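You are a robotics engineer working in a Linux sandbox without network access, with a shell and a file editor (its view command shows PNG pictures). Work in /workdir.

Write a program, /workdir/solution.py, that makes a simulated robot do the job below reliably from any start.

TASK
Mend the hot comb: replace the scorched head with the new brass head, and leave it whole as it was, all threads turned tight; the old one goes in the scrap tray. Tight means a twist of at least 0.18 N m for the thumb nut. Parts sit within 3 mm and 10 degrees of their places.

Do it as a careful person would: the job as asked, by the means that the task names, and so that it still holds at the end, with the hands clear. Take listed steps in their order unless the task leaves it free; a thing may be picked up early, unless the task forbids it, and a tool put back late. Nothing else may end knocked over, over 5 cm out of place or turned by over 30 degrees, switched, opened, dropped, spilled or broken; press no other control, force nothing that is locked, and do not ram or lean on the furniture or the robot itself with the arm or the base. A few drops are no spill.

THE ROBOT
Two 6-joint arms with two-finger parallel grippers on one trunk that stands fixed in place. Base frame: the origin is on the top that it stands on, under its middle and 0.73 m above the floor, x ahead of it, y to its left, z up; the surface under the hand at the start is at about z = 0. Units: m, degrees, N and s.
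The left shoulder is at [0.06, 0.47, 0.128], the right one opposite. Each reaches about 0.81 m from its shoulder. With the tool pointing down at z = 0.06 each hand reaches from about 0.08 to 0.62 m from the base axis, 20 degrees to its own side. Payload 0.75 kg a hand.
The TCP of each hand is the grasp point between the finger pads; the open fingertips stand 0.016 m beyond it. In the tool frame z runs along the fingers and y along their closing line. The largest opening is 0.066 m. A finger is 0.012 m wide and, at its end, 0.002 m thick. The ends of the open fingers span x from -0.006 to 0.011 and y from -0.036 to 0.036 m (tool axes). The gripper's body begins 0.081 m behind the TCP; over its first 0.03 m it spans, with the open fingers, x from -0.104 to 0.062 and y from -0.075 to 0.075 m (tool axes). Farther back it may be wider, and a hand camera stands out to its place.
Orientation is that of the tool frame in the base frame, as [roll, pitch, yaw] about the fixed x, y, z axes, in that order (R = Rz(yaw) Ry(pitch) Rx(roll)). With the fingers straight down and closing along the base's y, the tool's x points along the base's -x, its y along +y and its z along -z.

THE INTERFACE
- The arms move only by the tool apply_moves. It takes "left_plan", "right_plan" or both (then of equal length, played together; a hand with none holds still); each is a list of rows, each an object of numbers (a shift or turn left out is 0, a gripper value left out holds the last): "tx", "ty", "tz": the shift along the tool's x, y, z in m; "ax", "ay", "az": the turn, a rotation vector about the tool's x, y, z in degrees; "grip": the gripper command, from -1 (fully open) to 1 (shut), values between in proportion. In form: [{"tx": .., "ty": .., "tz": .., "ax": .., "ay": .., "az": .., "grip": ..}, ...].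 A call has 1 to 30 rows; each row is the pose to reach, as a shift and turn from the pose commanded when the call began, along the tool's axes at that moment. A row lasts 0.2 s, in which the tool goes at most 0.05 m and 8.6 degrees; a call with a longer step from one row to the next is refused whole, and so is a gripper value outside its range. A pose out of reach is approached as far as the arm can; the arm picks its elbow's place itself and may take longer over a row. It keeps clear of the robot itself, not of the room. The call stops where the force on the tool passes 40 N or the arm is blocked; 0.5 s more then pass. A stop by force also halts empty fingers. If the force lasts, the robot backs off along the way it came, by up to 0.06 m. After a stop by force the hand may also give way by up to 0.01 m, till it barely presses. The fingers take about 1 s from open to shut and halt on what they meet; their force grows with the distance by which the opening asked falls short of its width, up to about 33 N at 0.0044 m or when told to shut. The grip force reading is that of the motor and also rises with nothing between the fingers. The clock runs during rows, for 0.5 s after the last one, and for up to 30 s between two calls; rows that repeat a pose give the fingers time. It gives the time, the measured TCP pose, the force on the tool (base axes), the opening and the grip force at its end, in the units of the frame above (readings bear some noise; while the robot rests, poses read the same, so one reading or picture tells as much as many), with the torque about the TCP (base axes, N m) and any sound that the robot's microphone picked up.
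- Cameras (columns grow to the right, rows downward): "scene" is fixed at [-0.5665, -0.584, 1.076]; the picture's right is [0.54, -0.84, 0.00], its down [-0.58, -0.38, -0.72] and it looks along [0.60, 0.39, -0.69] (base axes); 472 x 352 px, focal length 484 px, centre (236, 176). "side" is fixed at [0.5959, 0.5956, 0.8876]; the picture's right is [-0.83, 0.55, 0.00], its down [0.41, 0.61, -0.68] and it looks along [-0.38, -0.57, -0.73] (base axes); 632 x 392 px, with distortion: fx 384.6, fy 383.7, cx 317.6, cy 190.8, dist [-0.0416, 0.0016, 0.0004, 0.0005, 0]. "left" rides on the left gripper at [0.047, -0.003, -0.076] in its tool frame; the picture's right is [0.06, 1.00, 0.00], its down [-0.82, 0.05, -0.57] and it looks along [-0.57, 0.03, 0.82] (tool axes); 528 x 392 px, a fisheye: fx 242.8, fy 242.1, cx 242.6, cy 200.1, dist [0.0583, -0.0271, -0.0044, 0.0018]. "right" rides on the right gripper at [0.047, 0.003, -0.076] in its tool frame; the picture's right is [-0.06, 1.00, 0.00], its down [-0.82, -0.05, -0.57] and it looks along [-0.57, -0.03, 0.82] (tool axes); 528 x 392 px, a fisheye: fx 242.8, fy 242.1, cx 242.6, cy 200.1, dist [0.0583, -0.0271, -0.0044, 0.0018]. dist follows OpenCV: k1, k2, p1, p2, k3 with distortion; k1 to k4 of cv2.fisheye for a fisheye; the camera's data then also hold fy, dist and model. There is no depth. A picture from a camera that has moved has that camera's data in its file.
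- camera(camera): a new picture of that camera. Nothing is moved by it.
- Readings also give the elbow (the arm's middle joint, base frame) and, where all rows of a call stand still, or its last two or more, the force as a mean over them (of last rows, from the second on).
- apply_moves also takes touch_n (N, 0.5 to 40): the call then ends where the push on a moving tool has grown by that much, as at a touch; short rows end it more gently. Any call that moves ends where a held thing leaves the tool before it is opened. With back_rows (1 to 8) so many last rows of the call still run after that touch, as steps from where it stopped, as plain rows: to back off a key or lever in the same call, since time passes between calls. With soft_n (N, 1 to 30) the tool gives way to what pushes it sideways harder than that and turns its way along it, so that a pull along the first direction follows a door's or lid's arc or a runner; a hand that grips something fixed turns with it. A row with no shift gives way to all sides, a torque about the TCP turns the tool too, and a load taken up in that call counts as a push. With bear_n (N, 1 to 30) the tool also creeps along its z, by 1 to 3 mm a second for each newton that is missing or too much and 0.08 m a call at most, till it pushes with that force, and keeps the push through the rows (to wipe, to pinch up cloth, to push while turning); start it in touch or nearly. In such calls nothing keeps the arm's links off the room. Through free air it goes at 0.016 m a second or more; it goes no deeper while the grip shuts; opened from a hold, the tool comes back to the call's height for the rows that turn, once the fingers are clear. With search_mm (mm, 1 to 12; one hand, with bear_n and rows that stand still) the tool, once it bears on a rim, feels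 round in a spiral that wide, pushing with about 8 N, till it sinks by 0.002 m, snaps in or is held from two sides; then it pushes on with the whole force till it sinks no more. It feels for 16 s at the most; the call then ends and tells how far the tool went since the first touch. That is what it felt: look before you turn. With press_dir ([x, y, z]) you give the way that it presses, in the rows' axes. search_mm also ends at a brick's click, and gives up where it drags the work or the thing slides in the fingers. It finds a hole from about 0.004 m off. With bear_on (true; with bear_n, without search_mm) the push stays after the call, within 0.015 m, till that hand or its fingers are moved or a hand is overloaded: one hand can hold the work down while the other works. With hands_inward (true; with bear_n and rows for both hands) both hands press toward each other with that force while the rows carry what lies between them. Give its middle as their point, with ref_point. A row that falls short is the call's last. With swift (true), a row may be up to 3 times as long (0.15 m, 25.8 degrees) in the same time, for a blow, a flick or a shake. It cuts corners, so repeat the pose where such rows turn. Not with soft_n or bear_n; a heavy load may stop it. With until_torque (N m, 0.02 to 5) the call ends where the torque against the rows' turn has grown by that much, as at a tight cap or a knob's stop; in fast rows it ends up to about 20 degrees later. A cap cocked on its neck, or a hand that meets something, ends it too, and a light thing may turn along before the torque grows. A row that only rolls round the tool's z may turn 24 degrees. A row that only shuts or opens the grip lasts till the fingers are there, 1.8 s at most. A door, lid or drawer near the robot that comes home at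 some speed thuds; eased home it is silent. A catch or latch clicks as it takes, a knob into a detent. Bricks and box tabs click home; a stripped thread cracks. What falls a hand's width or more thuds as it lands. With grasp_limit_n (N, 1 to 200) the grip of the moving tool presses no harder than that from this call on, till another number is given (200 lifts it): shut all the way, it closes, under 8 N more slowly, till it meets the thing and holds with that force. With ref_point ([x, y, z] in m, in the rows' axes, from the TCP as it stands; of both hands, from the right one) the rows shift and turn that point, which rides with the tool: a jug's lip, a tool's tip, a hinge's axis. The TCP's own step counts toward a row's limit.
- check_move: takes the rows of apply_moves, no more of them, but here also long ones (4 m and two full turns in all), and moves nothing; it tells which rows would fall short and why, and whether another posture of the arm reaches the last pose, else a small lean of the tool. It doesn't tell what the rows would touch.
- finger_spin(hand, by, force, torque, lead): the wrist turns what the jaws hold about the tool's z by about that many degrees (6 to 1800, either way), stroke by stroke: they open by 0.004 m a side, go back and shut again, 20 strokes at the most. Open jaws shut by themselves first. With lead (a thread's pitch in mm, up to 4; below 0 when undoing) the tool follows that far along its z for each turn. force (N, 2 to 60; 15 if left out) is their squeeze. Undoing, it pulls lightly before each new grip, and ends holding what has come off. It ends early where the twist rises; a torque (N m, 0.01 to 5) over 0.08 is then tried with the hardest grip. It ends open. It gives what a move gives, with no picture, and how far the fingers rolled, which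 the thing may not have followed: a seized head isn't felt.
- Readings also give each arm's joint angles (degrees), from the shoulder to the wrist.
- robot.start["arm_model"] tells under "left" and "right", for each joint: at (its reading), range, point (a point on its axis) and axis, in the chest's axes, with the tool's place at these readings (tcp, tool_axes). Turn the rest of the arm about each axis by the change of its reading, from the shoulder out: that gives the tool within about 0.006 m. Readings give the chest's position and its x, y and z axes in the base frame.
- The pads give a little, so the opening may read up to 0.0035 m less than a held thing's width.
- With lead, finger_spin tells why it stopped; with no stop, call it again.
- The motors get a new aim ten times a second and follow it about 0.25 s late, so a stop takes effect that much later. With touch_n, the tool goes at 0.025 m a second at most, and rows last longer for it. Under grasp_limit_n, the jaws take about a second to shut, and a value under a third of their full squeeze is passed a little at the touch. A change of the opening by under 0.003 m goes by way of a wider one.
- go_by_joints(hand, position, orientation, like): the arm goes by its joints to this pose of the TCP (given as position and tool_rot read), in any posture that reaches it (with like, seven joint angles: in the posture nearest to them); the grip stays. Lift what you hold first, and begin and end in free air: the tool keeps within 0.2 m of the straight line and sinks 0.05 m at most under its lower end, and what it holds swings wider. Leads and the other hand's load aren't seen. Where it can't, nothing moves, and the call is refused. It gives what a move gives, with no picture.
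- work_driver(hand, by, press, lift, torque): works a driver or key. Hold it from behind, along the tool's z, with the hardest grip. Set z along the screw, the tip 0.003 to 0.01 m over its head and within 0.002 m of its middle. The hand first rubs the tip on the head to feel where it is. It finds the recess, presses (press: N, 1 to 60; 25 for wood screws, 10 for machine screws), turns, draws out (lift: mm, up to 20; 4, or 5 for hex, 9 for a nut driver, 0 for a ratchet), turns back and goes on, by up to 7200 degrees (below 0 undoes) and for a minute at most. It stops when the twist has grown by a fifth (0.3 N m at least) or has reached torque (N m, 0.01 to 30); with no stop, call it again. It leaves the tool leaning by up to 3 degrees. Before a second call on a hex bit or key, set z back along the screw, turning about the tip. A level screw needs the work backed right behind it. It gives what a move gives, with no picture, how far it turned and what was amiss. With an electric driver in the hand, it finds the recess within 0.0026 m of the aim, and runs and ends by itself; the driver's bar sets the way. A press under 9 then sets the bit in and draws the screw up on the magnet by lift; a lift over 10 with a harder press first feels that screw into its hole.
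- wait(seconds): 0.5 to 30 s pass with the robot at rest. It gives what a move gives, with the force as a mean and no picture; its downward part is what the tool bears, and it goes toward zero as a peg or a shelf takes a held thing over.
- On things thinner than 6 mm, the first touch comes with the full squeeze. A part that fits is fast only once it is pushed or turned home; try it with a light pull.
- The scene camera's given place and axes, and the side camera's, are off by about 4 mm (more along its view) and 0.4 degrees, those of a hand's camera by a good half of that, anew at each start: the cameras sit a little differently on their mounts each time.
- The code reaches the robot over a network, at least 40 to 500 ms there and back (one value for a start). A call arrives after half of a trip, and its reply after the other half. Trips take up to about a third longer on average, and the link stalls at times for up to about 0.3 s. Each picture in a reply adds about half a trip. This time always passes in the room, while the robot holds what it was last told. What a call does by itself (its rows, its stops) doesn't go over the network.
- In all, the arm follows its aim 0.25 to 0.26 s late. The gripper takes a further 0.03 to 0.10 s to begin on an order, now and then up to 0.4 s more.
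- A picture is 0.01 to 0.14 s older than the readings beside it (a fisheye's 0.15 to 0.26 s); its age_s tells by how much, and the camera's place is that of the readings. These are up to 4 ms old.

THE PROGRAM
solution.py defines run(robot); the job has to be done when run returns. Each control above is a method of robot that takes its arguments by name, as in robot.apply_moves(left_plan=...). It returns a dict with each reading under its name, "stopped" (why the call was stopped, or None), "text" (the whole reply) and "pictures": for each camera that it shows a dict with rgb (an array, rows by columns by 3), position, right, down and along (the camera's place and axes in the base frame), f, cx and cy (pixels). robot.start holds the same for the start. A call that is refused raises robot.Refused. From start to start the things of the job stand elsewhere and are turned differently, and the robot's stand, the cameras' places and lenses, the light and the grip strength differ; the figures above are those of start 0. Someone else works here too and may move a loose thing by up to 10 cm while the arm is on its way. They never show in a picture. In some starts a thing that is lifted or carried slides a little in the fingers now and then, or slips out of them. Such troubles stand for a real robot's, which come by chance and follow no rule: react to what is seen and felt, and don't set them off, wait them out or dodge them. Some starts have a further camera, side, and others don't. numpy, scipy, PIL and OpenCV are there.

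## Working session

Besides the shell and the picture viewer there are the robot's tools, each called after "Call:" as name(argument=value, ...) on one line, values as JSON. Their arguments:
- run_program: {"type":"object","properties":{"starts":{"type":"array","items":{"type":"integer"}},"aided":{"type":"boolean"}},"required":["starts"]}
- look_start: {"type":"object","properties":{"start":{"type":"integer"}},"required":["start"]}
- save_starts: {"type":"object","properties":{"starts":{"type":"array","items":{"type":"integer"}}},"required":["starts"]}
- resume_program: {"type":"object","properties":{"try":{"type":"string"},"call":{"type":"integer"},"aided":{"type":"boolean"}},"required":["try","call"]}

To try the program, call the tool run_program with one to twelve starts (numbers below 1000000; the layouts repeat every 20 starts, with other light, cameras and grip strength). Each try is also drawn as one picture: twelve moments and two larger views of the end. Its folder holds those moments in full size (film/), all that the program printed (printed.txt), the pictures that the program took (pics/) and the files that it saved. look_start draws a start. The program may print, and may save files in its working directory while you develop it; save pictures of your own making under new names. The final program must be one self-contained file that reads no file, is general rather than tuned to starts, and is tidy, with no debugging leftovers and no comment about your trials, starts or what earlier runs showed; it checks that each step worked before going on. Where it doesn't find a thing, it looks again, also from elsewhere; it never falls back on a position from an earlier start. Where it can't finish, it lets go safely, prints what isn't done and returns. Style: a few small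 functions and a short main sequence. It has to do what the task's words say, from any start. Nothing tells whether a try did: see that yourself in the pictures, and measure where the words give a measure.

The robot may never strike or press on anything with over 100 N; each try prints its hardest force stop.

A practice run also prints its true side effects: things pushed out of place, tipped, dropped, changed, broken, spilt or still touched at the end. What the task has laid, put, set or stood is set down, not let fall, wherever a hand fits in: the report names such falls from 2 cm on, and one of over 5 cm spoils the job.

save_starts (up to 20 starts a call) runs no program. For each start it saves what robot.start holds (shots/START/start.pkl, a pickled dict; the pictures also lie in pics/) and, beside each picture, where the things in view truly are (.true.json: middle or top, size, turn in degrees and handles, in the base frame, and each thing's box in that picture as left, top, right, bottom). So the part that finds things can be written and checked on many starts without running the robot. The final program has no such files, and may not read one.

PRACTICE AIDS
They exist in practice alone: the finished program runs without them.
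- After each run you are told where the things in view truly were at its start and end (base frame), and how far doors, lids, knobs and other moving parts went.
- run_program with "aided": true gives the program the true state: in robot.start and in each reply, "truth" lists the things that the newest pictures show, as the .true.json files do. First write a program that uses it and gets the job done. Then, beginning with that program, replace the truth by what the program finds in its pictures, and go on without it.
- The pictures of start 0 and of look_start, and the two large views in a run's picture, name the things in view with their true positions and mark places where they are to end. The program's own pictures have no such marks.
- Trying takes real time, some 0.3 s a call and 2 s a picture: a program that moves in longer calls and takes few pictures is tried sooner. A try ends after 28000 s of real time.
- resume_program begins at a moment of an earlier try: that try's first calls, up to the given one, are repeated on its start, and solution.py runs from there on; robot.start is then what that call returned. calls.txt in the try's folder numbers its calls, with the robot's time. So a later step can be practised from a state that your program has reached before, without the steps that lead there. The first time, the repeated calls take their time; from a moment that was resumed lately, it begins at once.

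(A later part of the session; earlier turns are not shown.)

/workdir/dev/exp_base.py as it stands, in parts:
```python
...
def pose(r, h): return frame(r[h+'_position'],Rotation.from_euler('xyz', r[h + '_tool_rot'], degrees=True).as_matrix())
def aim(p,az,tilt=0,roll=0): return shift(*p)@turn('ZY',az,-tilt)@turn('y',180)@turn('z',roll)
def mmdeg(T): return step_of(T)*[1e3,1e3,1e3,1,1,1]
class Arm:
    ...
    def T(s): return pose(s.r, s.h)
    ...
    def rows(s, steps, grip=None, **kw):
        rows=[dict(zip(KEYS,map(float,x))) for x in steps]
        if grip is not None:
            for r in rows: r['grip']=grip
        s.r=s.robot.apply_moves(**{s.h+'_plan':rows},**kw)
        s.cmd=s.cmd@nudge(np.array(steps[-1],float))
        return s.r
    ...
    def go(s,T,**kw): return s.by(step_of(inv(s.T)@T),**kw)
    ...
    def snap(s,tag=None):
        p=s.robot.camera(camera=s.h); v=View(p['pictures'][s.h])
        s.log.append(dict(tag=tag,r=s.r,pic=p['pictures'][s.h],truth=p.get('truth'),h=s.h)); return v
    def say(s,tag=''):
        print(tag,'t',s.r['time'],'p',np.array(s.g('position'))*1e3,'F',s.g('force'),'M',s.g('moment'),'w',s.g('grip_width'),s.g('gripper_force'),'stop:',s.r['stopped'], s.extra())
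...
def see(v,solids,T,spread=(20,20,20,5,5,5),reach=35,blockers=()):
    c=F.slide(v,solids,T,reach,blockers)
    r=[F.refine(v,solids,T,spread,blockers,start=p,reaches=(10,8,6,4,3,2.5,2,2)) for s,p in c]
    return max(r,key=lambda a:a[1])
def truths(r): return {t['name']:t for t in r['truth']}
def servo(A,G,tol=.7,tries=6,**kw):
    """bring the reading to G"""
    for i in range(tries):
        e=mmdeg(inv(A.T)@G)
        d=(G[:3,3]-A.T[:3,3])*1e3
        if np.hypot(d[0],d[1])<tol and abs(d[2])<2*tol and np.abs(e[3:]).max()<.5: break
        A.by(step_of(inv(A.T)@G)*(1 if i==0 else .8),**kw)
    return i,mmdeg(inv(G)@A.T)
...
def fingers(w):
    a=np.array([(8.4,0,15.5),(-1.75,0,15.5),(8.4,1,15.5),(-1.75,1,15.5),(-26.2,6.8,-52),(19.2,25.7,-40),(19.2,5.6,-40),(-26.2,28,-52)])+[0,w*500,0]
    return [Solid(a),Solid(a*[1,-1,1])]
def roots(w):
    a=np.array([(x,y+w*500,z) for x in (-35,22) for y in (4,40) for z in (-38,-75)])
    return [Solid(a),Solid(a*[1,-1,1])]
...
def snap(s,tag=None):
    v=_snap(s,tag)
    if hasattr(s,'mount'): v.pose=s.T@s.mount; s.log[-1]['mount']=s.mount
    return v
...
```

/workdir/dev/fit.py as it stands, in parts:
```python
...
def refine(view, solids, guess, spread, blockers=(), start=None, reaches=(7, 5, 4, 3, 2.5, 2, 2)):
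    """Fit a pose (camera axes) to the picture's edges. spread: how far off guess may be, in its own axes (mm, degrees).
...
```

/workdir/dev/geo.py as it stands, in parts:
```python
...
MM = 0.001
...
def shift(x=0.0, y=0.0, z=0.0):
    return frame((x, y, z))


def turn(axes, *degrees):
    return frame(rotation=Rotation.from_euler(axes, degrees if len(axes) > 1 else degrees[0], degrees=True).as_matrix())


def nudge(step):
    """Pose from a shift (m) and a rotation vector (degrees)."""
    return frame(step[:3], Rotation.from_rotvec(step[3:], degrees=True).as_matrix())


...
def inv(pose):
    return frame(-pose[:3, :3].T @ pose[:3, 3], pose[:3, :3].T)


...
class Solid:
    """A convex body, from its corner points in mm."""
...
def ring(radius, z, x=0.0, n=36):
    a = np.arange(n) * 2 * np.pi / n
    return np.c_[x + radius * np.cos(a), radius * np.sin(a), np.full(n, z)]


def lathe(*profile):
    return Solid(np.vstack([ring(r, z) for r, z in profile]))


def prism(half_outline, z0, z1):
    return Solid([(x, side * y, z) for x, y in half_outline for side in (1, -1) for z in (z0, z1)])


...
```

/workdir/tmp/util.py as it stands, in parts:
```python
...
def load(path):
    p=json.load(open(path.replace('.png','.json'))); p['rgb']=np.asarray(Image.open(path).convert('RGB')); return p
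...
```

```bash
cd /workdir; cat dev/exp_base.py; cat solution.py; cat tmp/t7.py; cat tmp/util.py tmp/truth.py tmp/mont.py
```

```text
import sys, pickle
sys.path[:0]=['/workdir/dev','/workdir/tmp']
from geo import *
import fit as F
np.set_printoptions(precision=2,suppress=True,linewidth=200)
KEYS=('tx','ty','tz','ax','ay','az')
def pose(r, h): return frame(r[h+'_position'],Rotation.from_euler('xyz', r[h + '_tool_rot'], degrees=True).as_matrix())
def aim(p,az,tilt=0,roll=0): return shift(*p)@turn('ZY',az,-tilt)@turn('y',180)@turn('z',roll)
def mmdeg(T): return step_of(T)*[1e3,1e3,1e3,1,1,1]
class Arm:
    def __init__(s, robot, h):
        s.robot, s.h, s.r = robot, h, robot.start
        s.cmd=s.T; s.log=[]
    @property
    def T(s): return pose(s.r, s.h)
    def g(s,k): return s.r[s.h+'_'+k]
    def rows(s, steps, grip=None, **kw):
        rows=[dict(zip(KEYS,map(float,x))) for x in steps]
        if grip is not None:
            for r in rows: r['grip']=grip
        s.r=s.robot.apply_moves(**{s.h+'_plan':rows},**kw)
        s.cmd=s.cmd@nudge(np.array(steps[-1],float))
        return s.r
    def by(s,x,step=0.04,hold=0,**kw):
        x=np.array(x,float)
        n=int(max(1,np.ceil(np.linalg.norm(x[:3])/step),np.ceil(np.linalg.norm(x[3:])/8)))
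        return s.rows([x*(i+1)/n for i in range(n)]+[x]*hold,**kw)
    def go(s,T,**kw): return s.by(step_of(inv(s.T)@T),**kw)
    def gocmd(s,T,**kw): return s.by(step_of(inv(s.cmd)@T),**kw)
    def snap(s,tag=None):
        p=s.robot.camera(camera=s.h); v=View(p['pictures'][s.h])
        s.log.append(dict(tag=tag,r=s.r,pic=p['pictures'][s.h],truth=p.get('truth'),h=s.h)); return v
    def say(s,tag=''):
        print(tag,'t',s.r['time'],'p',np.array(s.g('position'))*1e3,'F',s.g('force'),'M',s.g('moment'),'w',s.g('grip_width'),s.g('gripper_force'),'stop:',s.r['stopped'], s.extra())
    def extra(s):
        return [l for l in s.r['text'].split('\n') if not l.startswith(('left','right','chest','time'))]
def L(*prof): return np.vstack([ring(r,z) for r,z in prof])
FOOT=[lathe((46.2,0),(46.2,6),(26,29)),lathe((15.2,29),(16.7,60),(16.3,85),(14,113.2)),lathe((20.7,113.2),(20.7,118.6)),lathe((8,118.6),(8,135)),prism([(-66.3,12),(66.3,12)],0,1)]
HEAD=[lathe((9.2,0),(9.2,72)),prism([(7,5),(36,2)],0,72)]
GUARD=[Solid(np.vstack([ring(13.4,z) for z in (0,12)]+[ring(6.2,z,32.9) for z in (0,12)]))]
NUT=[lathe((12.3,0),(12.3,20))]
def up(solids,z): return [Solid(s.points/MM+[0,0,z]) for s in solids]
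COMB=FOOT+up(HEAD,135)+up(GUARD,207)+up(NUT,219)
def see(v,solids,T,spread=(20,20,20,5,5,5),reach=35,blockers=()):
    c=F.slide(v,solids,T,reach,blockers)
    r=[F.refine(v,solids,T,spread,blockers,start=p,reaches=(10,8,6,4,3,2.5,2,2)) for s,p in c]
    return max(r,key=lambda a:a[1])
def truths(r): return {t['name']:t for t in r['truth']}
def servo(A,G,tol=.7,tries=6,**kw):
    """bring the reading to G"""
    for i in range(tries):
        e=mmdeg(inv(A.T)@G)
        d=(G[:3,3]-A.T[:3,3])*1e3
        if np.hypot(d[0],d[1])<tol and abs(d[2])<2*tol and np.abs(e[3:]).max()<.5: break
        A.by(step_of(inv(A.T)@G)*(1 if i==0 else .8),**kw)
    return i,mmdeg(inv(G)@A.T)
def correction(A,solids,place):
    """X with true = X @ read"""
    v=A.snap(); T,sc=see(v,solids,inv(v.pose)@place)
    X=place@inv(T)@inv(v.pose)
    print('corr',mmdeg(inv(A.T)@X@A.T),round(sc,2))
    return X
def fingers(w):
    a=np.array([(8.4,0,15.5),(-1.75,0,15.5),(8.4,1,15.5),(-1.75,1,15.5),(-26.2,6.8,-52),(19.2,25.7,-40),(19.2,5.6,-40),(-26.2,28,-52)])+[0,w*500,0]
    return [Solid(a),Solid(a*[1,-1,1])]
def roots(w):
    a=np.array([(x,y+w*500,z) for x in (-35,22) for y in (4,40) for z in (-38,-75)])
    return [Solid(a),Solid(a*[1,-1,1])]
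def calibrate(A):
    v=View(A.robot.camera(camera=A.h)['pictures'][A.h]); w=A.g('grip_width'); T0=inv(v.pose)@A.T
    T,sc=F.refine(v,fingers(w),T0,(2,2,2,.1,.1,.1),[(roots(w),T0)],reaches=(12,9,6,4,3,2,2))
    A.mount=inv(T); print('mount',mmdeg(inv(T)@T0),sc)
_snap=Arm.snap
def snap(s,tag=None):
    v=_snap(s,tag)
    if hasattr(s,'mount'): v.pose=s.T@s.mount; s.log[-1]['mount']=s.mount
    return v
Arm.snap=snap
def grip(w): return float(np.clip(1-w/.033,-1,1))
def stroke(A,deg,rise=0,**kw):
    n=int(np.ceil(abs(deg)/24))
    A.rows([np.zeros(6)],grip=1); A.rows([[0,0,0,0,0,deg*(i+1)/n] for i in range(n)],**kw)
import sys; sys.path.insert(0,'/workdir/dev')
from exp_base import *
Z6=np.zeros(6)
def run(robot):
    c=np.array([.246,-.085,0]); comb=shift(c[0],c[1])@turn('z',-100)
    Lg=pickle.load(open('/workdir/runs/007_start7/log.pkl','rb'))
    A=Arm(robot,'right'); A.mount=Lg[0]['mount']; B=Arm(robot,'left'); B.mount=Lg[-1]['mount']
    u=lambda az:np.array([np.cos(np.radians(az)),np.sin(np.radians(az)),0])
    def vert(dz,**kw): A.go(shift(z=dz)@A.T,**kw)
    B.go(aim([.2,.12,.4],-90,55))
    for az in (0,90):
        A.go(aim([.2,-.17,.36],az)); B.r=A.r; B.snap('gripper'); B.log[-1]['other']=A.T
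    B.go(aim([.25,.45,.35],0)); A.r=B.r
    for tag,p,views in (('guard',[.302,-.297,0],[(50,0,0,.06),(-20,20,.02,.05),(100,35,.02,.05)]),('nut',[.323,-.195,0],[(50,0,0,.06),(50,40,.02,.05)])):
        for az,tilt,back,z in views: A.go(aim(np.array(p)+[0,0,z]-back*u(az),az,tilt)); A.snap(tag)
    A.go(aim([.3,-.25,.2],60))
    b=np.array([.132,-.204,0])-.0135*u(-149)
    for az,tilt,back,z in [(80,0,0,.2),(120,0,0,.11),(120,20,.02,.1),(60,20,.02,.1),(-20,0,.0,.11),(31,0,0,.1)]:
        A.go(aim(b+[0,0,z]-back*u(az),az,tilt)); v=A.snap('brass')
    head=shift(*b)@turn('z',-149)
    T,sc=see(v,HEAD,inv(v.pose)@head,(10,10,5,2,2,5)); X=head@inv(T)@inv(v.pose); print(sc,mmdeg(inv(A.T)@X@A.T))
    A.rows([Z6],grip=grip(.04))
    print(servo(A,inv(X)@aim(b+[0,0,.062],31))); A.snap('brass')
    A.rows([Z6],grip=1); A.say(); vert(.05); A.snap('brassheld'); print(truths(A.log[-1]).get('brass head'))
    A.go(aim(b+[0,0,.32],60)); A.go(aim(c+[0,0,.31],80)); A.snap('brassheld'); print(truths(A.log[-1]).get('brass head'))
    pickle.dump(A.log+B.log,open('log.pkl','wb'))
from util import *
st=pickle.load(open('/workdir/shots/7/start.pkl','rb'))
J6=[0,1,3,4,5,6]
class Kin:
    def __init__(s,m):
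        s.q0=np.array(m['at'])[J6]; s.p=np.array(m['point'])[J6]+[0,0,.128]; s.a=unit(np.array(m['axis'])[J6])
        s.T0=frame(np.array(m['tcp'])+[0,0,.128],Rotation.from_matrix(np.array(m['tool_axes']).T).as_matrix())
    def fk(s,q):
        T=np.eye(4);P=[];A=[]
        for p,a,d in zip(s.p,s.a,q-s.q0):
            P.append(apply(T,p));A.append(T[:3,:3]@a)
            R=Rotation.from_rotvec(a*d,degrees=True).as_matrix(); T=T@frame(p-R@p,R)
        return T@s.T0,np.array(P),np.array(A)
obs=pickle.load(open('obs7.pkl','rb'))
for h in ('right','left'):
    K=Kin(st['arm_model'][h]); rows=[]
    for hh,q,R,true in obs:
        if hh!=h: continue
        e=np.r_[(true[:3,3]-R[:3,3])*1e3,step_of(true@inv(R))[3:]]
        if abs(e[5])>5: continue
        q=np.array(q)[J6]; T,P,A=K.fk(q)
        J=np.vstack([np.cross(A,T[:3,3]-P).T*1e3*np.pi/180,A.T])
        com=[((P[1]+P[2])/2,.8,2),((P[2]+P[4])/2,.8,4),(apply(T,[-.01,0,-.11]),1.,6)]
        tau=np.array([sum(A[j]@np.cross(c-P[j],[0,0,-9.8*m]) for c,m,n in com if j<n) for j in range(6)])
        rows.append((q,e,J,tau,(T[:3,3]-R[:3,3])*1e3))
        print(np.linalg.solve(J,e).round(2),tau.round(2),q.round(),((T[:3,3]-R[:3,3])*1e3).round(1))
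    W=np.array([1,1,1,4,4,2])/.7
    for name,f in dict(off=lambda q,J,t:J*2, flex=lambda q,J,t:np.c_[J*2,J*t*[0,.3,.3,1,1,1]], gear=lambda q,J,t:np.c_[J*2,J*(q-[65,0,80,0,80,0])*.01],
          both=lambda q,J,t:np.c_[J*2,J*t*[0,.3,.3,1,1,1],J*(q-[65,0,80,0,80,0])*.01],
          base=lambda q,J,t:np.c_[J*2,J*t*[0,.3,.3,1,1,1],np.eye(6)[:,:3]*3],
          all=lambda q,J,t:np.c_[J*2,J*t*[0,.3,.3,1,1,1],J*(q-[65,0,80,0,80,0])*.01,np.eye(6)*[3,3,3,.3,.3,.3]]).items():
        Phi=np.vstack([f(q,J,t)*W[:,None] for q,e,J,t,_ in rows]); y=np.concatenate([e*W for q,e,J,t,_ in rows])
        x=np.linalg.solve(Phi.T@Phi+np.eye(Phi.shape[1]),Phi.T@y)
        print(h,name,((y-Phi@x).reshape(-1,6)/W).std(0).round(2),x.round(1))
import sys, json, pickle, glob
sys.path[:0]=['/workdir/dev','/workdir/tmp']
from geo import *
from PIL import Image
np.set_printoptions(precision=4,suppress=True,linewidth=200)
def load(path):
    p=json.load(open(path.replace('.png','.json'))); p['rgb']=np.asarray(Image.open(path).convert('RGB')); return p
def draw(view, pts, crop=None, scale=3, cols=None, pad=15):
    """pts: list of Nx2 arrays"""
    if crop is None:
        a=np.vstack(pts); h,w=view.rgb.shape[:2]
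        crop=(int(max(0,a[:,0].min()-pad)),int(max(0,a[:,1].min()-pad)),int(min(w,a[:,0].max()+pad)),int(min(h,a[:,1].max()+pad)))
    x0,y0,x1,y1=crop
    im=cv2.resize(view.rgb[y0:y1,x0:x1],None,fx=scale,fy=scale,interpolation=cv2.INTER_CUBIC)
    cols=cols or [(0,255,0),(255,0,0),(255,255,0),(0,255,255),(255,0,255)]
    for k,P in enumerate(pts):
        for x,y in P:
            cv2.circle(im,(int(round((x-x0+.5)*scale-.5)),int(round((y-y0+.5)*scale-.5))),1 if scale>2 else 0,cols[k%len(cols)],-1)
    return im
def sheet(ims,out='/workdir/tmp/a.png',width=1900):
    rows=[[]];x=0
    for i in ims:
        if x+i.shape[1]>width and rows[-1]: rows.append([]);x=0
        rows[-1].append(i);x+=i.shape[1]+4
    H=sum(max(i.shape[0] for i in r)+4 for r in rows); W=max(sum(i.shape[1]+4 for i in r) for r in rows)
    S=np.zeros((H,W,3),np.uint8);y=0
    for r in rows:
        x=0
        for i in r: S[y:y+i.shape[0],x:x+i.shape[1]]=i;x+=i.shape[1]+4
        y+=max(i.shape[0] for i in r)+4
    Image.fromarray(S).save(out)
import json,glob
def truth(s):
    seen={}
    for f in glob.glob(f'/workdir/shots/{s}/pics/*.true.json'):
        for t in json.load(open(f))['things']:
            seen[t['name']]=t
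    return seen
import sys,glob
from PIL import Image, ImageDraw
def mont(files,out,cols=3,scale=1,crop=None):
    ims=[Image.open(f).convert('RGB') for f in files]
    if crop: ims=[i.crop(crop) for i in ims]
    ims=[i.resize((int(i.width*scale),int(i.height*scale)),Image.LANCZOS) for i in ims]
    w=max(i.width for i in ims);h=max(i.height for i in ims)
    W=Image.new('RGB',(w*cols,h*((len(ims)+cols-1)//cols)))
    for k,(i,f) in enumerate(zip(ims,files)):
        ImageDraw.Draw(i).text((3,3),f.split('/')[-1][:-4],fill=(255,255,0))
        W.paste(i,((k%cols)*w,(k//cols)*h))
    W.save(out)
if __name__=='__main__':
    import argparse
    a=argparse.ArgumentParser();a.add_argument('f',nargs='+');a.add_argument('-c',type=int,default=3);a.add_argument('-s',type=float,default=1);a.add_argument('-x',default=None);a.add_argument('-o',default='/workdir/tmp/a.png')
    a=a.parse_args()
    mont(a.f,a.o,a.c,a.s,tuple(map(int,a.x.split(','))) if a.x else None)
```

```bash
cd /workdir; ls runs/008_start7 runs/008_start7/pics | head -60; tail -20 runs/008_start7/printed.txt; tail -8 runs/008_start7/calls.txt; python tmp/mont.py start0/pics/000_scene.png start0/pics/000_side.png $(ls runs/008_start7/pics/*.png | tail -2) -c 2 -s 1.4
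```

```text
runs/008_start7:
calls.txt
film
film.png
log.pkl
pics
printed.txt
solution.py

runs/008_start7/pics:
255_left.json
255_left.png
257_left.json
257_left.png
261_right.json
261_right.png
263_right.json
263_right.png
265_right.json
265_right.png
267_right.json
267_right.png
269_right.json
269_right.png
272_right.json
272_right.png
274_right.json
274_right.png
276_right.json
276_right.png
278_right.json
278_right.png
281_right.json
281_right.png
283_right.json
283_right.png
287_right.json
287_right.png
290_right.json
290_right.png
293_right.json
293_right.png
0.6058512243964536 [-1.92 -3.52  3.19  1.05  0.5  -2.71]
(2, array([-0.26, -0.59,  0.19, -0.06, -0.02, -0.02]))
 t 625.3 p [ 139.4 -194.2   64.5] F [0.5, -0.9, 4.7] M [-0.15, 0.15, -0.01] w 0.0176 31.2 stop: None []
{'name': 'brass head', 'centre': [0.13, -0.208, 0.077], 'size': [0.045, 0.018, 0.072], 'yaw': -149.0, 'tilt': 3, 'foot_top_z': [0.041, 0.114]}
{'name': 'brass head', 'centre': [0.246, -0.097, 0.28], 'size': [0.045, 0.018, 0.072], 'yaw': -98.0, 'tilt': 2, 'foot_top_z': [0.243, 0.317]}
257 623.1 s apply_moves
258 623.6 s camera
259 625.3 s apply_moves
260 626.7 s apply_moves
261 627.1 s camera
262 629.4 s apply_moves
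263 631.2 s apply_moves
264 631.6 s camera
```

View /workdir/tmp/a.png

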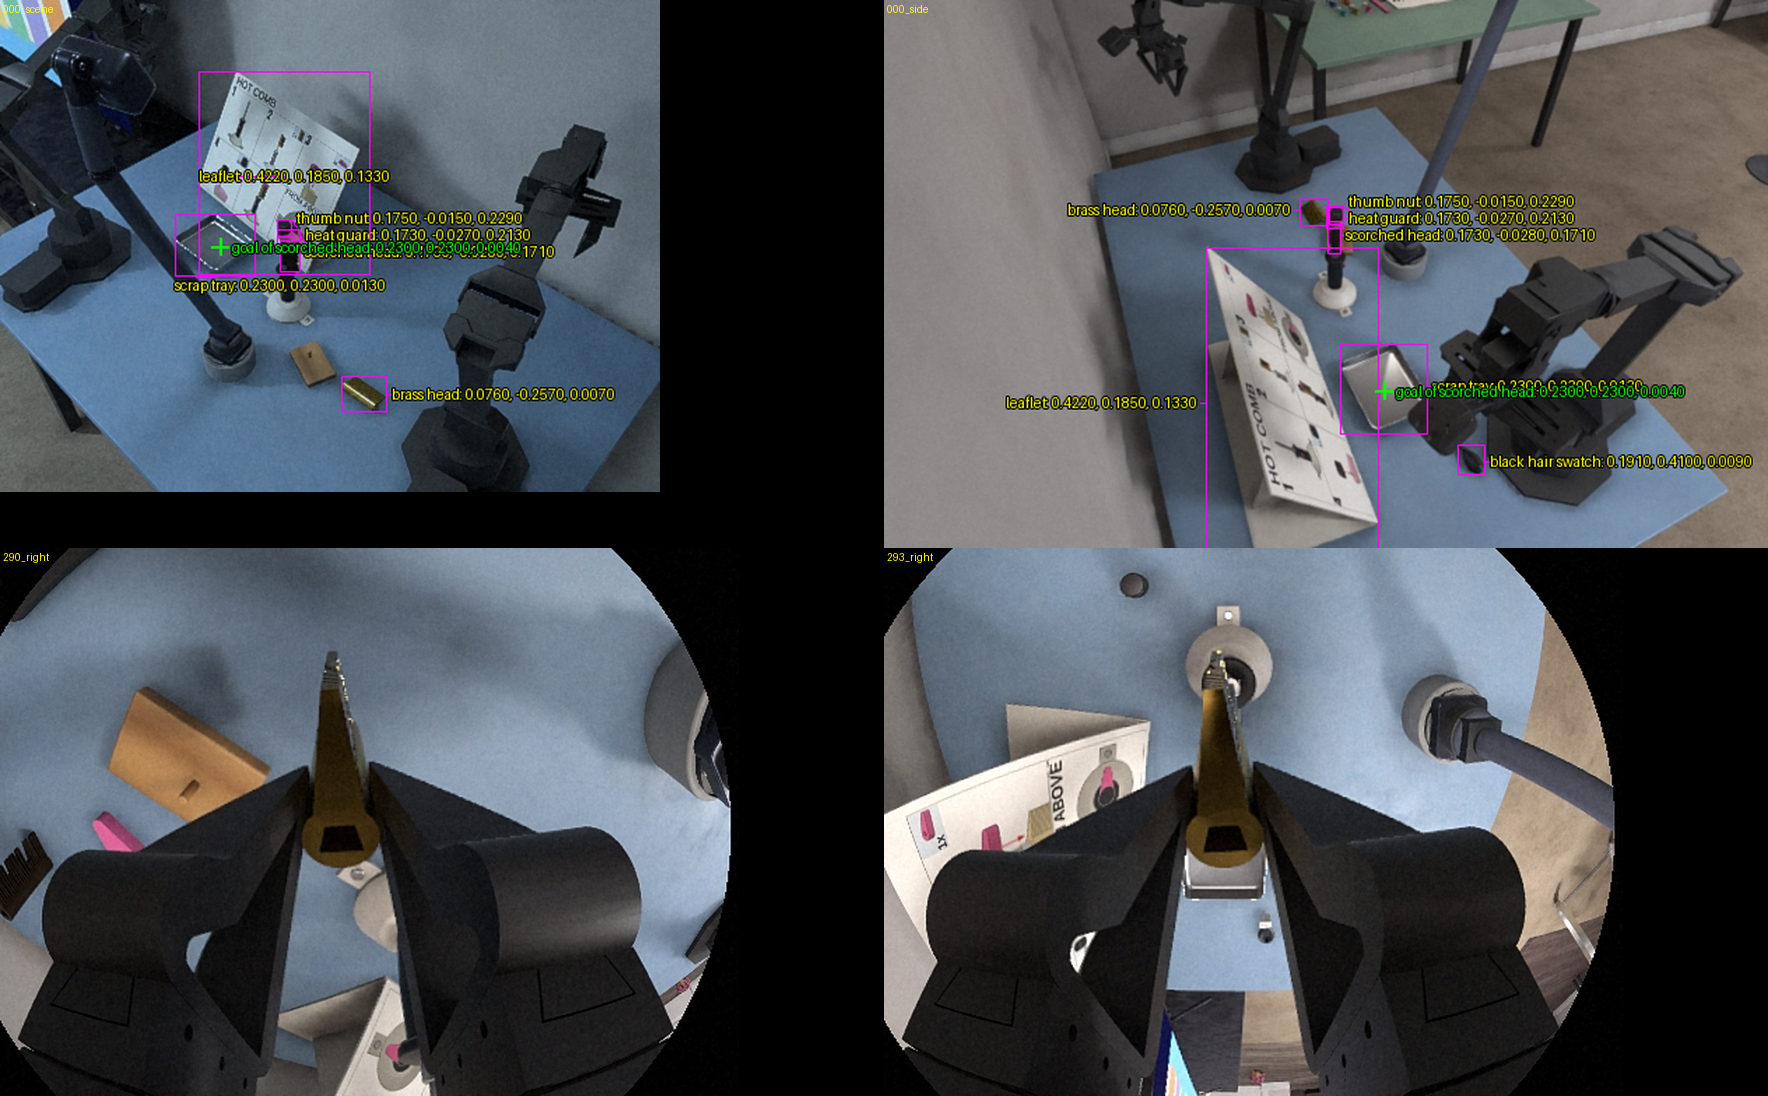

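```bash
cd /workdir; cat >> dev/exp_base.py <<'EOF'
FOOT=[lathe((46.5,0),(46.5,6),(26.5,29.3)),lathe((15.3,29.5),(16.7,60),(16.4,85),(14.2,113.7)),lathe((20.9,113.7),(20.9,118.9)),lathe((8.3,118.9),(8.3,135)),prism([(-66.7,12),(66.7,12)],0,1)]
ROD=[prism([(3.7,3.4),(-3.8,5.1)],135,218),lathe((2.8,218),(2.8,228),(2.2,231))]
HEAD=[lathe((9.25,0),(9.25,72)),prism([(6,6.15),(36,1.63)],0,72)]
GUARD=[Solid(np.vstack([ring(13.43,z) for z in (0,12)]+[[(x,s*y,z)] for x,y in [(34.5,5.85),(37.3,3.97),(38.5,1.2)] for s in (1,-1) for z in (0,12)]))]
def body(A):
    w=A.g('grip_width'); return (fingers(w)+roots(w),inv(A.mount))
EOF
cat > solution.py <<'EOF'
import sys; sys.path.insert(0,'/workdir/dev')
from exp_base import *
Z6=np.zeros(6)
def run(robot):
    c=np.array([.246,-.085,0]); comb=shift(c[0],c[1])@turn('z',-100)
    Lg=pickle.load(open('/workdir/runs/007_start7/log.pkl','rb'))
    r=robot.wait(seconds=.5); robot.start=r
    A=Arm(robot,'right'); A.mount=Lg[0]['mount']; B=Arm(robot,'left'); B.mount=Lg[-1]['mount']
    def vert(dz,**kw): A.go(shift(z=dz)@A.T,**kw)
    B.go(aim([.30,.07,.30],-110,60)); A.r=B.r
    def look(tag):
        B.r=A.r; B.snap(tag); print(tag,truths(B.log[-1]).get('brass head'))
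    def measure():
        v=A.snap('held')
        g=inv(v.pose)@A.T@inv(aim([0,0,.062],180))
        H,sc=F.refine(v,HEAD,g,(3,1,4,2,5,2),[body(A)],reaches=(12,9,6,4,3,2,2))
        C,sc2=see(v,FOOT,inv(v.pose)@comb,(10,10,10,3,3,3),blockers=[body(A),(HEAD,H)])
        print('inhand',mmdeg(inv(g)@H),sc,'comb',sc2,'head in comb',mmdeg(inv(C)@H))
        return inv(A.T)@v.pose@H, comb@inv(C)@inv(v.pose)
    H,X=measure(); look('a')
    for i in range(2):
        print(servo(A,inv(X)@comb@shift(z=.238)@inv(H))); H,X=measure(); look('b')
    G=inv(X)@comb@shift(z=.238)@inv(H)
    for i in range(6):
        vert(-.005,step=.0025,touch_n=8); A.say(); print(mmdeg(inv(comb)@X@A.T@H)); look('c')
        if A.r['stopped']: break
    measure()
    pickle.dump(A.log+B.log,open('log.pkl','wb'))
EOF
```

```text
(no output)
```

Call:
resume_program(try="runs/008_start7", call=264, aided=true)

```text
start 7: the program ran to its end; ended at 660 s after 25 calls; force stops 0; side effects: hc head is still touched; picture: runs/009_start7/film.png
truly, at the start (base frame, m): brass head middle [0.132, -0.204, 0.036], turned -149.0 degrees; heat guard middle [0.244, -0.098, 0.213], turned -100.0 degrees; thumb nut middle [0.246, -0.085, 0.229], turned -100.0 degrees; scorched head middle [0.244, -0.098, 0.171], turned -100.0 degrees; scrap top [0.301, 0.159, 0.004], turned -100.0 degrees; black hair swatch middle [0.262, 0.339, 0.009], turned 176.0 degrees; peg block middle [0.212, -0.272, 0.017], turned -100.0 degrees; scrap tray middle [0.301, 0.159, 0.013], turned -100.0 degrees
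truly, at the end (base frame, m): brass head middle [0.244, -0.099, 0.24], turned -100.0 degrees; heat guard middle [0.3, -0.309, 0.006], turned -130.0 degrees; thumb nut middle [0.323, -0.195, 0.01], turned 72.0 degrees; scorched head middle [0.37, -0.403, 0.036], turned -160.0 degrees; scrap top [0.301, 0.159, 0.004], turned -100.0 degrees; leaflet middle [0.514, 0.115, 0.133], turned -112.0 degrees; scrap tray middle [0.301, 0.159, 0.013], turned -100.0 degrees; peg block middle [0.212, -0.272, 0.017], turned -100.0 degrees; black hair swatch middle [0.262, 0.339, 0.009], turned 176.0 degrees
6]))
inhand [0.04 0.27 1.19 0.3  0.31 0.  ] 0.6623540286342705 comb 0.9320765024309351 head in comb [ -0.08  -0.83 237.39  -0.58  -0.06  -0.12]
b {'name': 'brass head', 'centre': [0.244, -0.098, 0.27], 'size': [0.045, 0.018, 0.072], 'yaw': -100.0, 'tilt': 1, 'foot_top_z': [0.233, 0.306]}
(1, array([ 0.46, -0.23,  0.2 , -0.38, -0.04,  0.11]))
inhand [0.02 0.36 1.15 0.39 0.31 0.04] 0.6650054427913238 comb 0.888499553611218 head in comb [  0.49   0.81 237.66  -0.09  -0.04  -0.25]
b {'name': 'brass head', 'centre': [0.245, -0.099, 0.27], 'size': [0.045, 0.018, 0.072], 'yaw': -101.0, 'tilt': 1, 'foot_top_z': [0.234, 0.306]}
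 t 647.7 p [246.  -85.8 294.6] F [5.7, 12.7, 5.6] M [-0.07, 0.13, 0.02] w 0.0176 30.7 stop: None []
[  1.23   1.6  233.49   0.22   0.06  -0.34]
c {'name': 'brass head', 'centre': [0.245, -0.1, 0.266], 'size': [0.045, 0.018, 0.072], 'yaw': -101.0, 'tilt': 0, 'foot_top_z': [0.23, 0.302]}
 t 649.7 p [246.4 -85.6 288.8] F [7.0, 12.3, 5.5] M [-0.15, 0.11, 0.0] w 0.0176 30.9 stop: None []
[  1.2    1.99 227.69   0.12  -0.04  -0.44]
c {'name': 'brass head', 'centre': [0.245, -0.099, 0.26], 'size': [0.045, 0.018, 0.072], 'yaw': -101.0, 'tilt': 1, 'foot_top_z': [0.224, 0.296]}
 t 651.9 p [246.4 -85.1 283.5] F [5.4, 11.8, 5.2] M [-0.12, 0.11, 0.04] w 0.0176 31.2 stop: None []
[  0.85   2.01 222.38   0.12  -0.04  -0.44]
c {'name': 'brass head', 'centre': [0.245, -0.099, 0.255], 'size': [0.045, 0.018, 0.072], 'yaw': -101.0, 'tilt': 1, 'foot_top_z': [0.219, 0.291]}
 t 654.0 p [246.  -86.2 282.9] F [5.8, 9.8, 6.8] M [-0.09, 0.11, 0.03] w 0.0176 30.9 stop: None []
[  1.28   2.09 221.81   0.32   0.66  -0.43]
c {'name': 'brass head', 'centre': [0.245, -0.1, 0.254], 'size': [0.045, 0.018, 0.072], 'yaw': -101.0, 'tilt': 0, 'foot_top_z': [0.218, 0.29]}
 t 656.0 p [245.6 -85.2 275.2] F [4.6, 12.4, 4.2] M [-0.04, 0.07, 0.01] w 0.0176 31.4 stop: None []
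[  0.91   1.56 214.07   0.22   0.36  -0.33]
c {'name': 'brass head', 'centre': [0.244, -0.099, 0.246], 'size': [0.045, 0.018, 0.072], 'yaw': -100.0, 'tilt': 0, 'foot_top_z': [0.21, 0.282]}
 t 658.2 p [245.5 -85.  268.6] F [5.4, 11.2, 3.3] M [-0.14, 0.13, 0.0] w 0.0176 31.4 stop: None []
[  1.22   1.58 207.47   0.22   0.06  -0.34]
c {'name': 'brass head', 'centre': [0.244, -0.099, 0.24], 'size': [0.045, 0.018, 0.072], 'yaw': -100.0, 'tilt': 0, 'foot_top_z': [0.204, 0.276]}
inhand [-0.38  0.22  1.25  0.28  0.8   0.16] 0.6661607679557005 comb 0.8933204536927635 head in comb [  0.19   0.21 207.51  -0.16   0.55   0.  ]
```

```bash
cd /workdir; head -12 runs/009_start7/printed.txt; ls runs/009_start7/pics/*left.png; python tmp/mont.py $(ls runs/009_start7/pics/*left.png | tail -9) -c 3 -s 1.2
```

```text
inhand [0.04 0.45 1.25 0.53 0.45 0.08] 0.6568831401701165 comb 0.8452781611275749 head in comb [ -1.45   1.88 247.78   1.44  -1.01   2.75]
a {'name': 'brass head', 'centre': [0.246, -0.097, 0.28], 'size': [0.045, 0.018, 0.072], 'yaw': -98.0, 'tilt': 2, 'foot_top_z': [0.244, 0.317]}
(3, array([ 0.14,  0.47,  0.82, -0.31, -0.01,  0.06]))
inhand [0.04 0.27 1.19 0.3  0.31 0.  ] 0.6623540286342705 comb 0.9320765024309351 head in comb [ -0.08  -0.83 237.39  -0.58  -0.06  -0.12]
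b {'name': 'brass head', 'centre': [0.244, -0.098, 0.27], 'size': [0.045, 0.018, 0.072], 'yaw': -100.0, 'tilt': 1, 'foot_top_z': [0.233, 0.306]}
(1, array([ 0.46, -0.23,  0.2 , -0.38, -0.04,  0.11]))
inhand [0.02 0.36 1.15 0.39 0.31 0.04] 0.6650054427913238 comb 0.888499553611218 head in comb [  0.49   0.81 237.66  -0.09  -0.04  -0.25]
b {'name': 'brass head', 'centre': [0.245, -0.099, 0.27], 'size': [0.045, 0.018, 0.072], 'yaw': -101.0, 'tilt': 1, 'foot_top_z': [0.234, 0.306]}
 t 647.7 p [246.  -85.8 294.6] F [5.7, 12.7, 5.6] M [-0.07, 0.13, 0.02] w 0.0176 30.7 stop: None []
[  1.23   1.6  233.49   0.22   0.06  -0.34]
c {'name': 'brass head', 'centre': [0.245, -0.1, 0.266], 'size': [0.045, 0.018, 0.072], 'yaw': -101.0, 'tilt': 0, 'foot_top_z': [0.23, 0.302]}
 t 649.7 p [246.4 -85.6 288.8] F [7.0, 12.3, 5.5] M [-0.15, 0.11, 0.0] w 0.0176 30.9 stop: None []
runs/009_start7/pics/299_left.png
runs/009_start7/pics/304_left.png
runs/009_start7/pics/307_left.png
runs/009_start7/pics/309_left.png
runs/009_start7/pics/311_left.png
runs/009_start7/pics/313_left.png
runs/009_start7/pics/315_left.png
runs/009_start7/pics/317_left.png
runs/009_start7/pics/319_left.png
```

View /workdir/tmp/a.png

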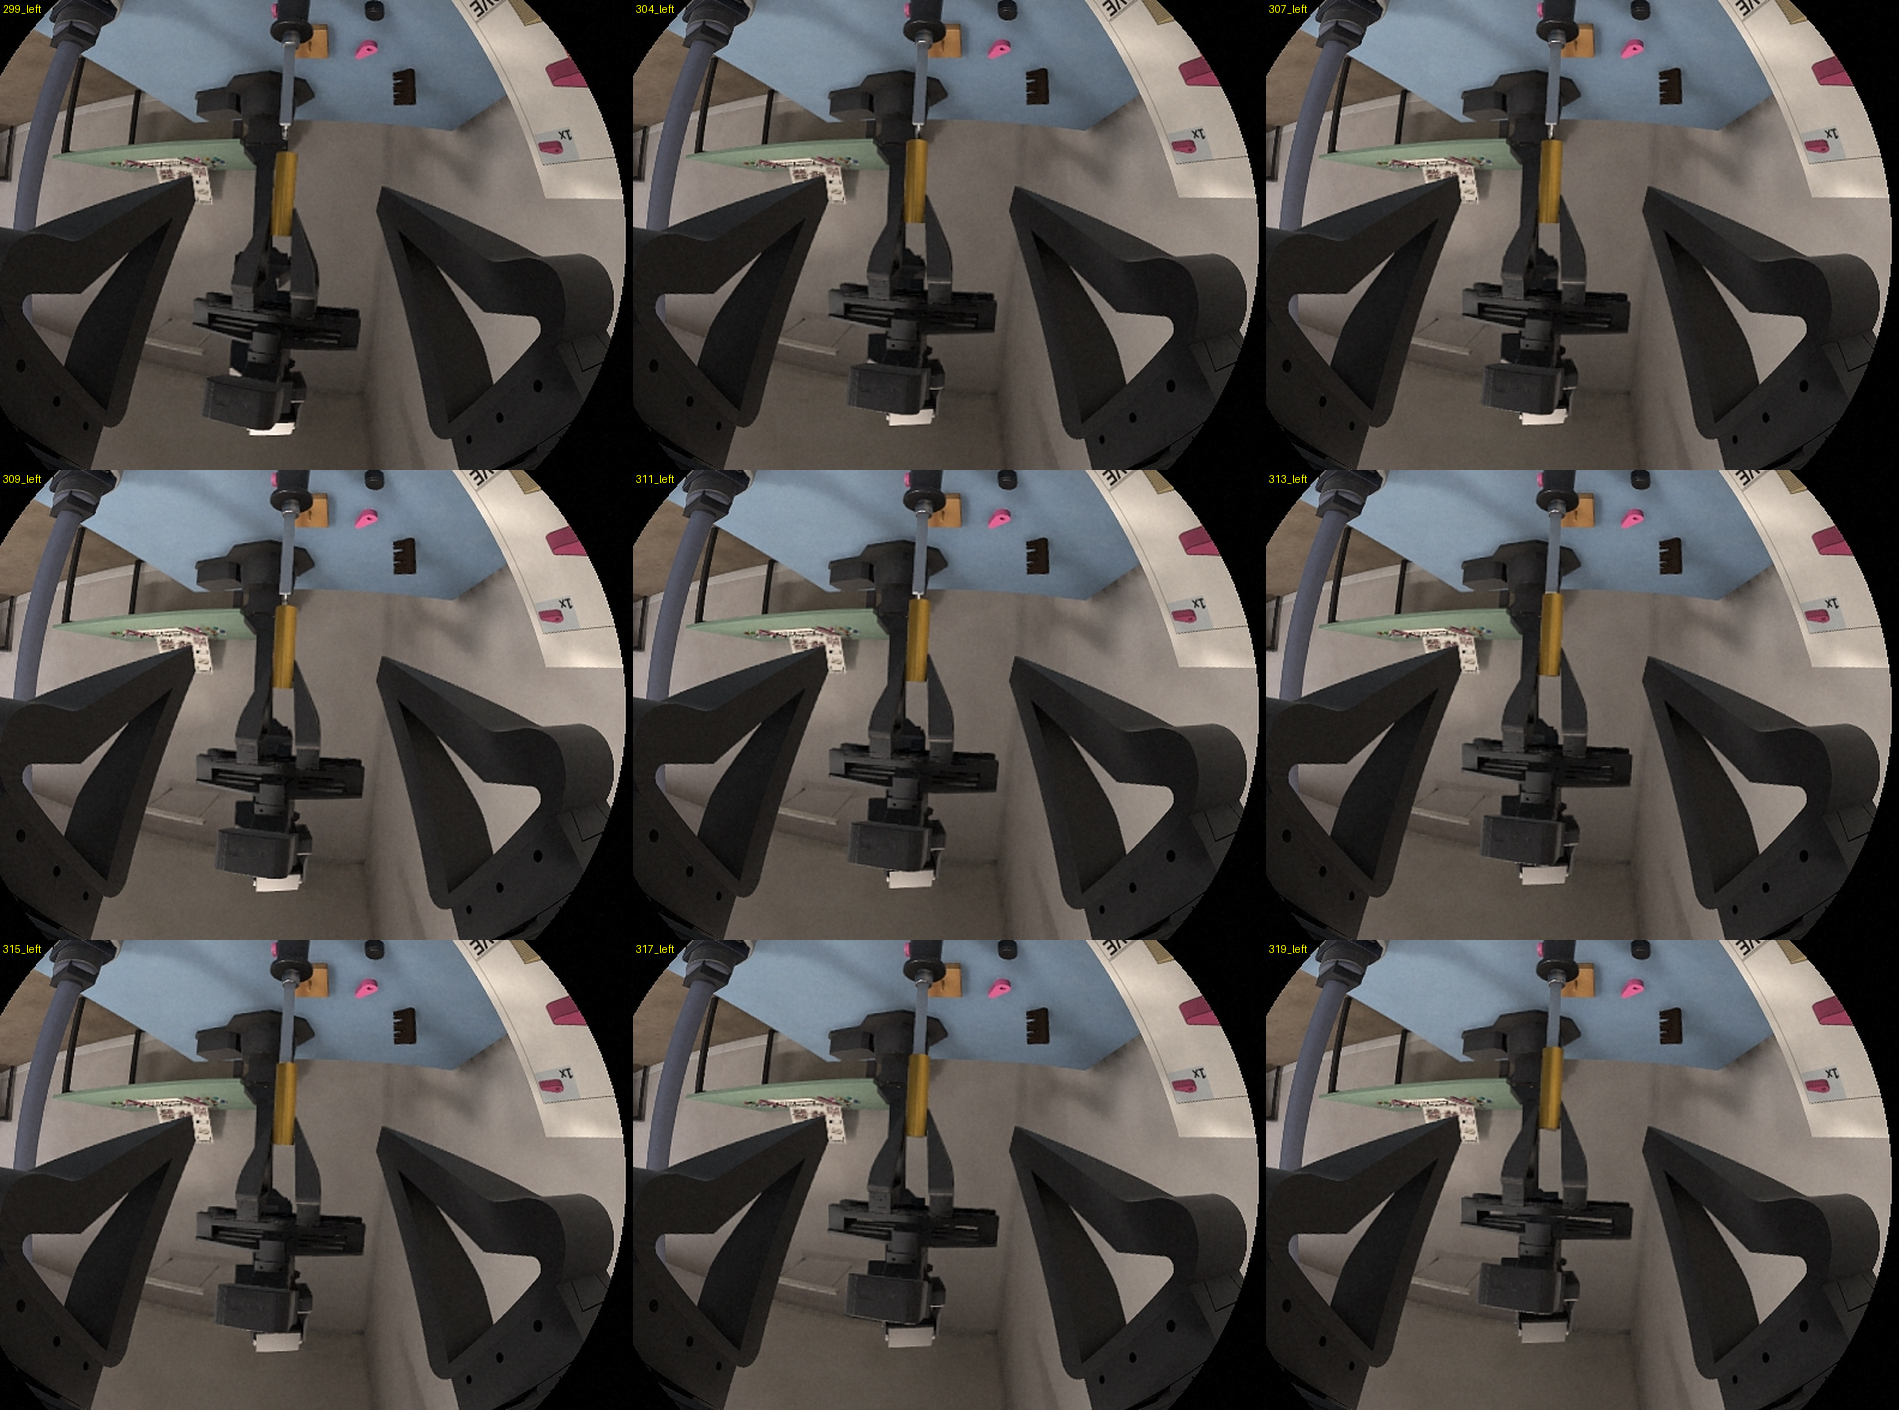

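```bash
cd /workdir; cat > solution.py <<'EOF'
import sys; sys.path.insert(0,'/workdir/dev')
from exp_base import *
Z6=np.zeros(6)
def run(robot):
    c=np.array([.246,-.085,0]); comb=shift(c[0],c[1])@turn('z',-100)
    Lg=pickle.load(open('/workdir/runs/007_start7/log.pkl','rb'))
    r=robot.wait(seconds=.5); robot.start=r
    A=Arm(robot,'right'); A.mount=Lg[0]['mount']
    def vert(dz,**kw): A.go(shift(z=dz)@A.T,**kw)
    st={'g':inv(A.mount)@inv(aim([0,0,.062],180))}
    def measure(tag):
        v=A.snap('held')
        g=st['g']
        H,sc=F.refine(v,HEAD,g,(3,1,4,2,5,2),[body(A)],reaches=(12,9,6,4,3,2,2))
        C,sc2=see(v,FOOT,inv(v.pose)@comb,(10,10,10,3,3,3),blockers=[body(A),(HEAD,H)])
        print('  ',tag,'inhand',mmdeg(inv(g)@H),round(sc,2),round(sc2,2),'head in comb',mmdeg(inv(C)@H))
        return inv(A.T)@v.pose@H, comb@inv(C)@inv(v.pose)
    H,X=measure('0')
    for off in [(1.5,0,0,0,0,0),(-1.5,0,0,0,0,0),(0,-1.5,0,0,0,0),(0,3,0,0,0,0),(3,0,0,0,0,0),(-3,0,0,0,0,0),(0,0,0,0,0,4),(0,0,0,0,0,-8),(0,0,0,3,0,0),(0,0,0,0,4,0)]:
        print('OFF',off)
        N=nudge(np.array(off)*[MM,MM,MM,1,1,1])
        servo(A,inv(X)@comb@shift(z=.238)@N@inv(H)); H,X=measure('start')
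        d=(inv(X)@comb)[:3,2]
        A.go(shift(*(-.035*d))@A.T,step=.002,touch_n=8); A.say('   down')
        H,X=measure('after')
        z=(inv(comb)@X@A.T@H)[2,3]
        if z>.212:
            dl=A.T[:3,:3].T@-d
            A.rows([Z6]*10,bear_n=5,press_dir=list(map(float,dl))); A.say('   bear'); H,X=measure('bear')
            z=(inv(comb)@X@A.T@H)[2,3]
        if z>.212:
            A.rows([Z6]*10,bear_n=6,search_mm=4,press_dir=list(map(float,dl))); A.say('   search'); H,X=measure('search')
            z=(inv(comb)@X@A.T@H)[2,3]
        A.go(shift(*((.245-z)*d))@A.T,step=.005); A.say('   up'); H,X=measure('up')
    pickle.dump(A.log,open('log.pkl','wb'))
EOF
```

```text
(no output)
```

Call:
resume_program(try="runs/008_start7", call=264, aided=true)

```text
start 7: the program ran to its end; ended at 894 s after 127 calls; force stops 0; side effects: hc head is still touched; picture: runs/010_start7/film.png
truly, at the start (base frame, m): brass head middle [0.132, -0.204, 0.036], turned -149.0 degrees; heat guard middle [0.244, -0.098, 0.213], turned -100.0 degrees; thumb nut middle [0.246, -0.085, 0.229], turned -100.0 degrees; scorched head middle [0.244, -0.098, 0.171], turned -100.0 degrees; scrap top [0.301, 0.159, 0.004], turned -100.0 degrees; black hair swatch middle [0.262, 0.339, 0.009], turned 176.0 degrees; peg block middle [0.212, -0.272, 0.017], turned -100.0 degrees; scrap tray middle [0.301, 0.159, 0.013], turned -100.0 degrees
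truly, at the end (base frame, m): brass head middle [0.242, -0.103, 0.297], turned -100.0 degrees; heat guard middle [0.3, -0.309, 0.006], turned -130.0 degrees; thumb nut middle [0.323, -0.195, 0.01], turned 72.0 degrees; scorched head middle [0.37, -0.403, 0.036], turned -160.0 degrees; scrap top [0.301, 0.159, 0.004], turned -100.0 degrees; peg block middle [0.212, -0.272, 0.017], turned -100.0 degrees; black hair swatch middle [0.262, 0.339, 0.009], turned 176.0 degrees; scrap tray middle [0.301, 0.159, 0.013], turned -100.0 degrees; leaflet middle [0.514, 0.115, 0.133], turned -112.0 degrees
ed pose now lies on the row's line, as far along as the tool got ["stopped in row 3 (right hand): the force on the tool changed by as much as was asked; the commanded pose now lies on the row's line, as far along as the tool got"]
   after inhand [-1.52  0.02 -0.6  -0.97  1.03  0.65] 0.32 0.84 head in comb [ -3.52  -0.28 233.67   1.95   1.18   0.15]
   bear t 866.8 p [242.1 -82.2 282.2] F [4.8, 9.6, 7.9] M [-0.13, 0.1, 0.05] w 0.0176 30.8 stop: None []
   bear inhand [-0.3   0.01 -0.52 -0.97  0.17  0.64] 0.3 0.86 head in comb [ -2.77   0.04 219.33   2.15   0.91  -0.18]
   search t 874.7 p [243.7 -87.4 269.1] F [-0.4, -1.3, 0.1] M [-0.02, 0.11, 0.01] w 0.0176 30.9 stop: stopped in row 10 (right hand): it sank and bears again, or is held from two sides; the commanded pose is now the measured one ['the right tool went since the first touch: [0.0019, -0.0051, -0.0129]', 'stopped in row 10 (right hand): it sank and bears again, or is held from two sides; the commanded pose is now the measured one']
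   search inhand [-2.09 -0.16 -0.38 -1.18  0.83  0.49] 0.45 0.85 head in comb [ -0.59   2.77 206.65   2.02   2.71   0.12]
   up t 878.1 p [242.6 -90.2 308.3] F [-3.4, -9.1, -6.8] M [0.2, -0.06, 0.03] w 0.0176 31.2 stop: None []
   up inhand [-2.   -0.34  0.88 -1.1   1.92  0.44] 0.34 0.85 head in comb [  1.58   1.5  247.19   2.12   3.69  -0.26]
OFF (0, 0, 0, 0, 4, 0)
   start inhand [-2.04 -0.3  -0.32 -1.09  0.45  0.89] 0.43 0.88 head in comb [  0.77   0.02 236.43  -0.11   2.41   0.66]
   down t 885.9 p [243.6 -88.  297.7] F [2.4, 4.9, 4.2] M [-0.17, 0.03, -0.03] w 0.0176 30.9 stop: stopped in row 3 (right hand): the force on the tool changed by as much as was asked; the commanded pose now lies on the row's line, as far along as the tool got ["stopped in row 3 (right hand): the force on the tool changed by as much as was asked; the commanded pose now lies on the row's line, as far along as the tool got"]
   after inhand [-0.56 -0.24 -0.6  -1.05 -0.64  0.82] 0.43 0.89 head in comb [  0.35  -0.06 235.02  -0.13   1.39   0.57]
   bear t 889.6 p [244.1 -86.3 266. ] F [3.7, 7.9, 3.6] M [-0.15, 0.13, -0.02] w 0.0176 30.8 stop: None []
   bear inhand [-1.07 -0.14 -0.34 -1.09  0.12  0.59] 0.46 0.86 head in comb [ -0.89   0.38 203.18  -0.14   2.19   0.38]
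   up t 893.1 p [242.5 -90.5 313. ] F [-3.6, -8.0, -6.6] M [0.18, -0.09, -0.01] w 0.0176 31.2 stop: None []
   up inhand [ 0.01 -0.18 -0.43 -1.04 -1.04  0.68] 0.41 0.89 head in comb [  3.22  -0.55 251.05   0.16   1.86   0.29]
```

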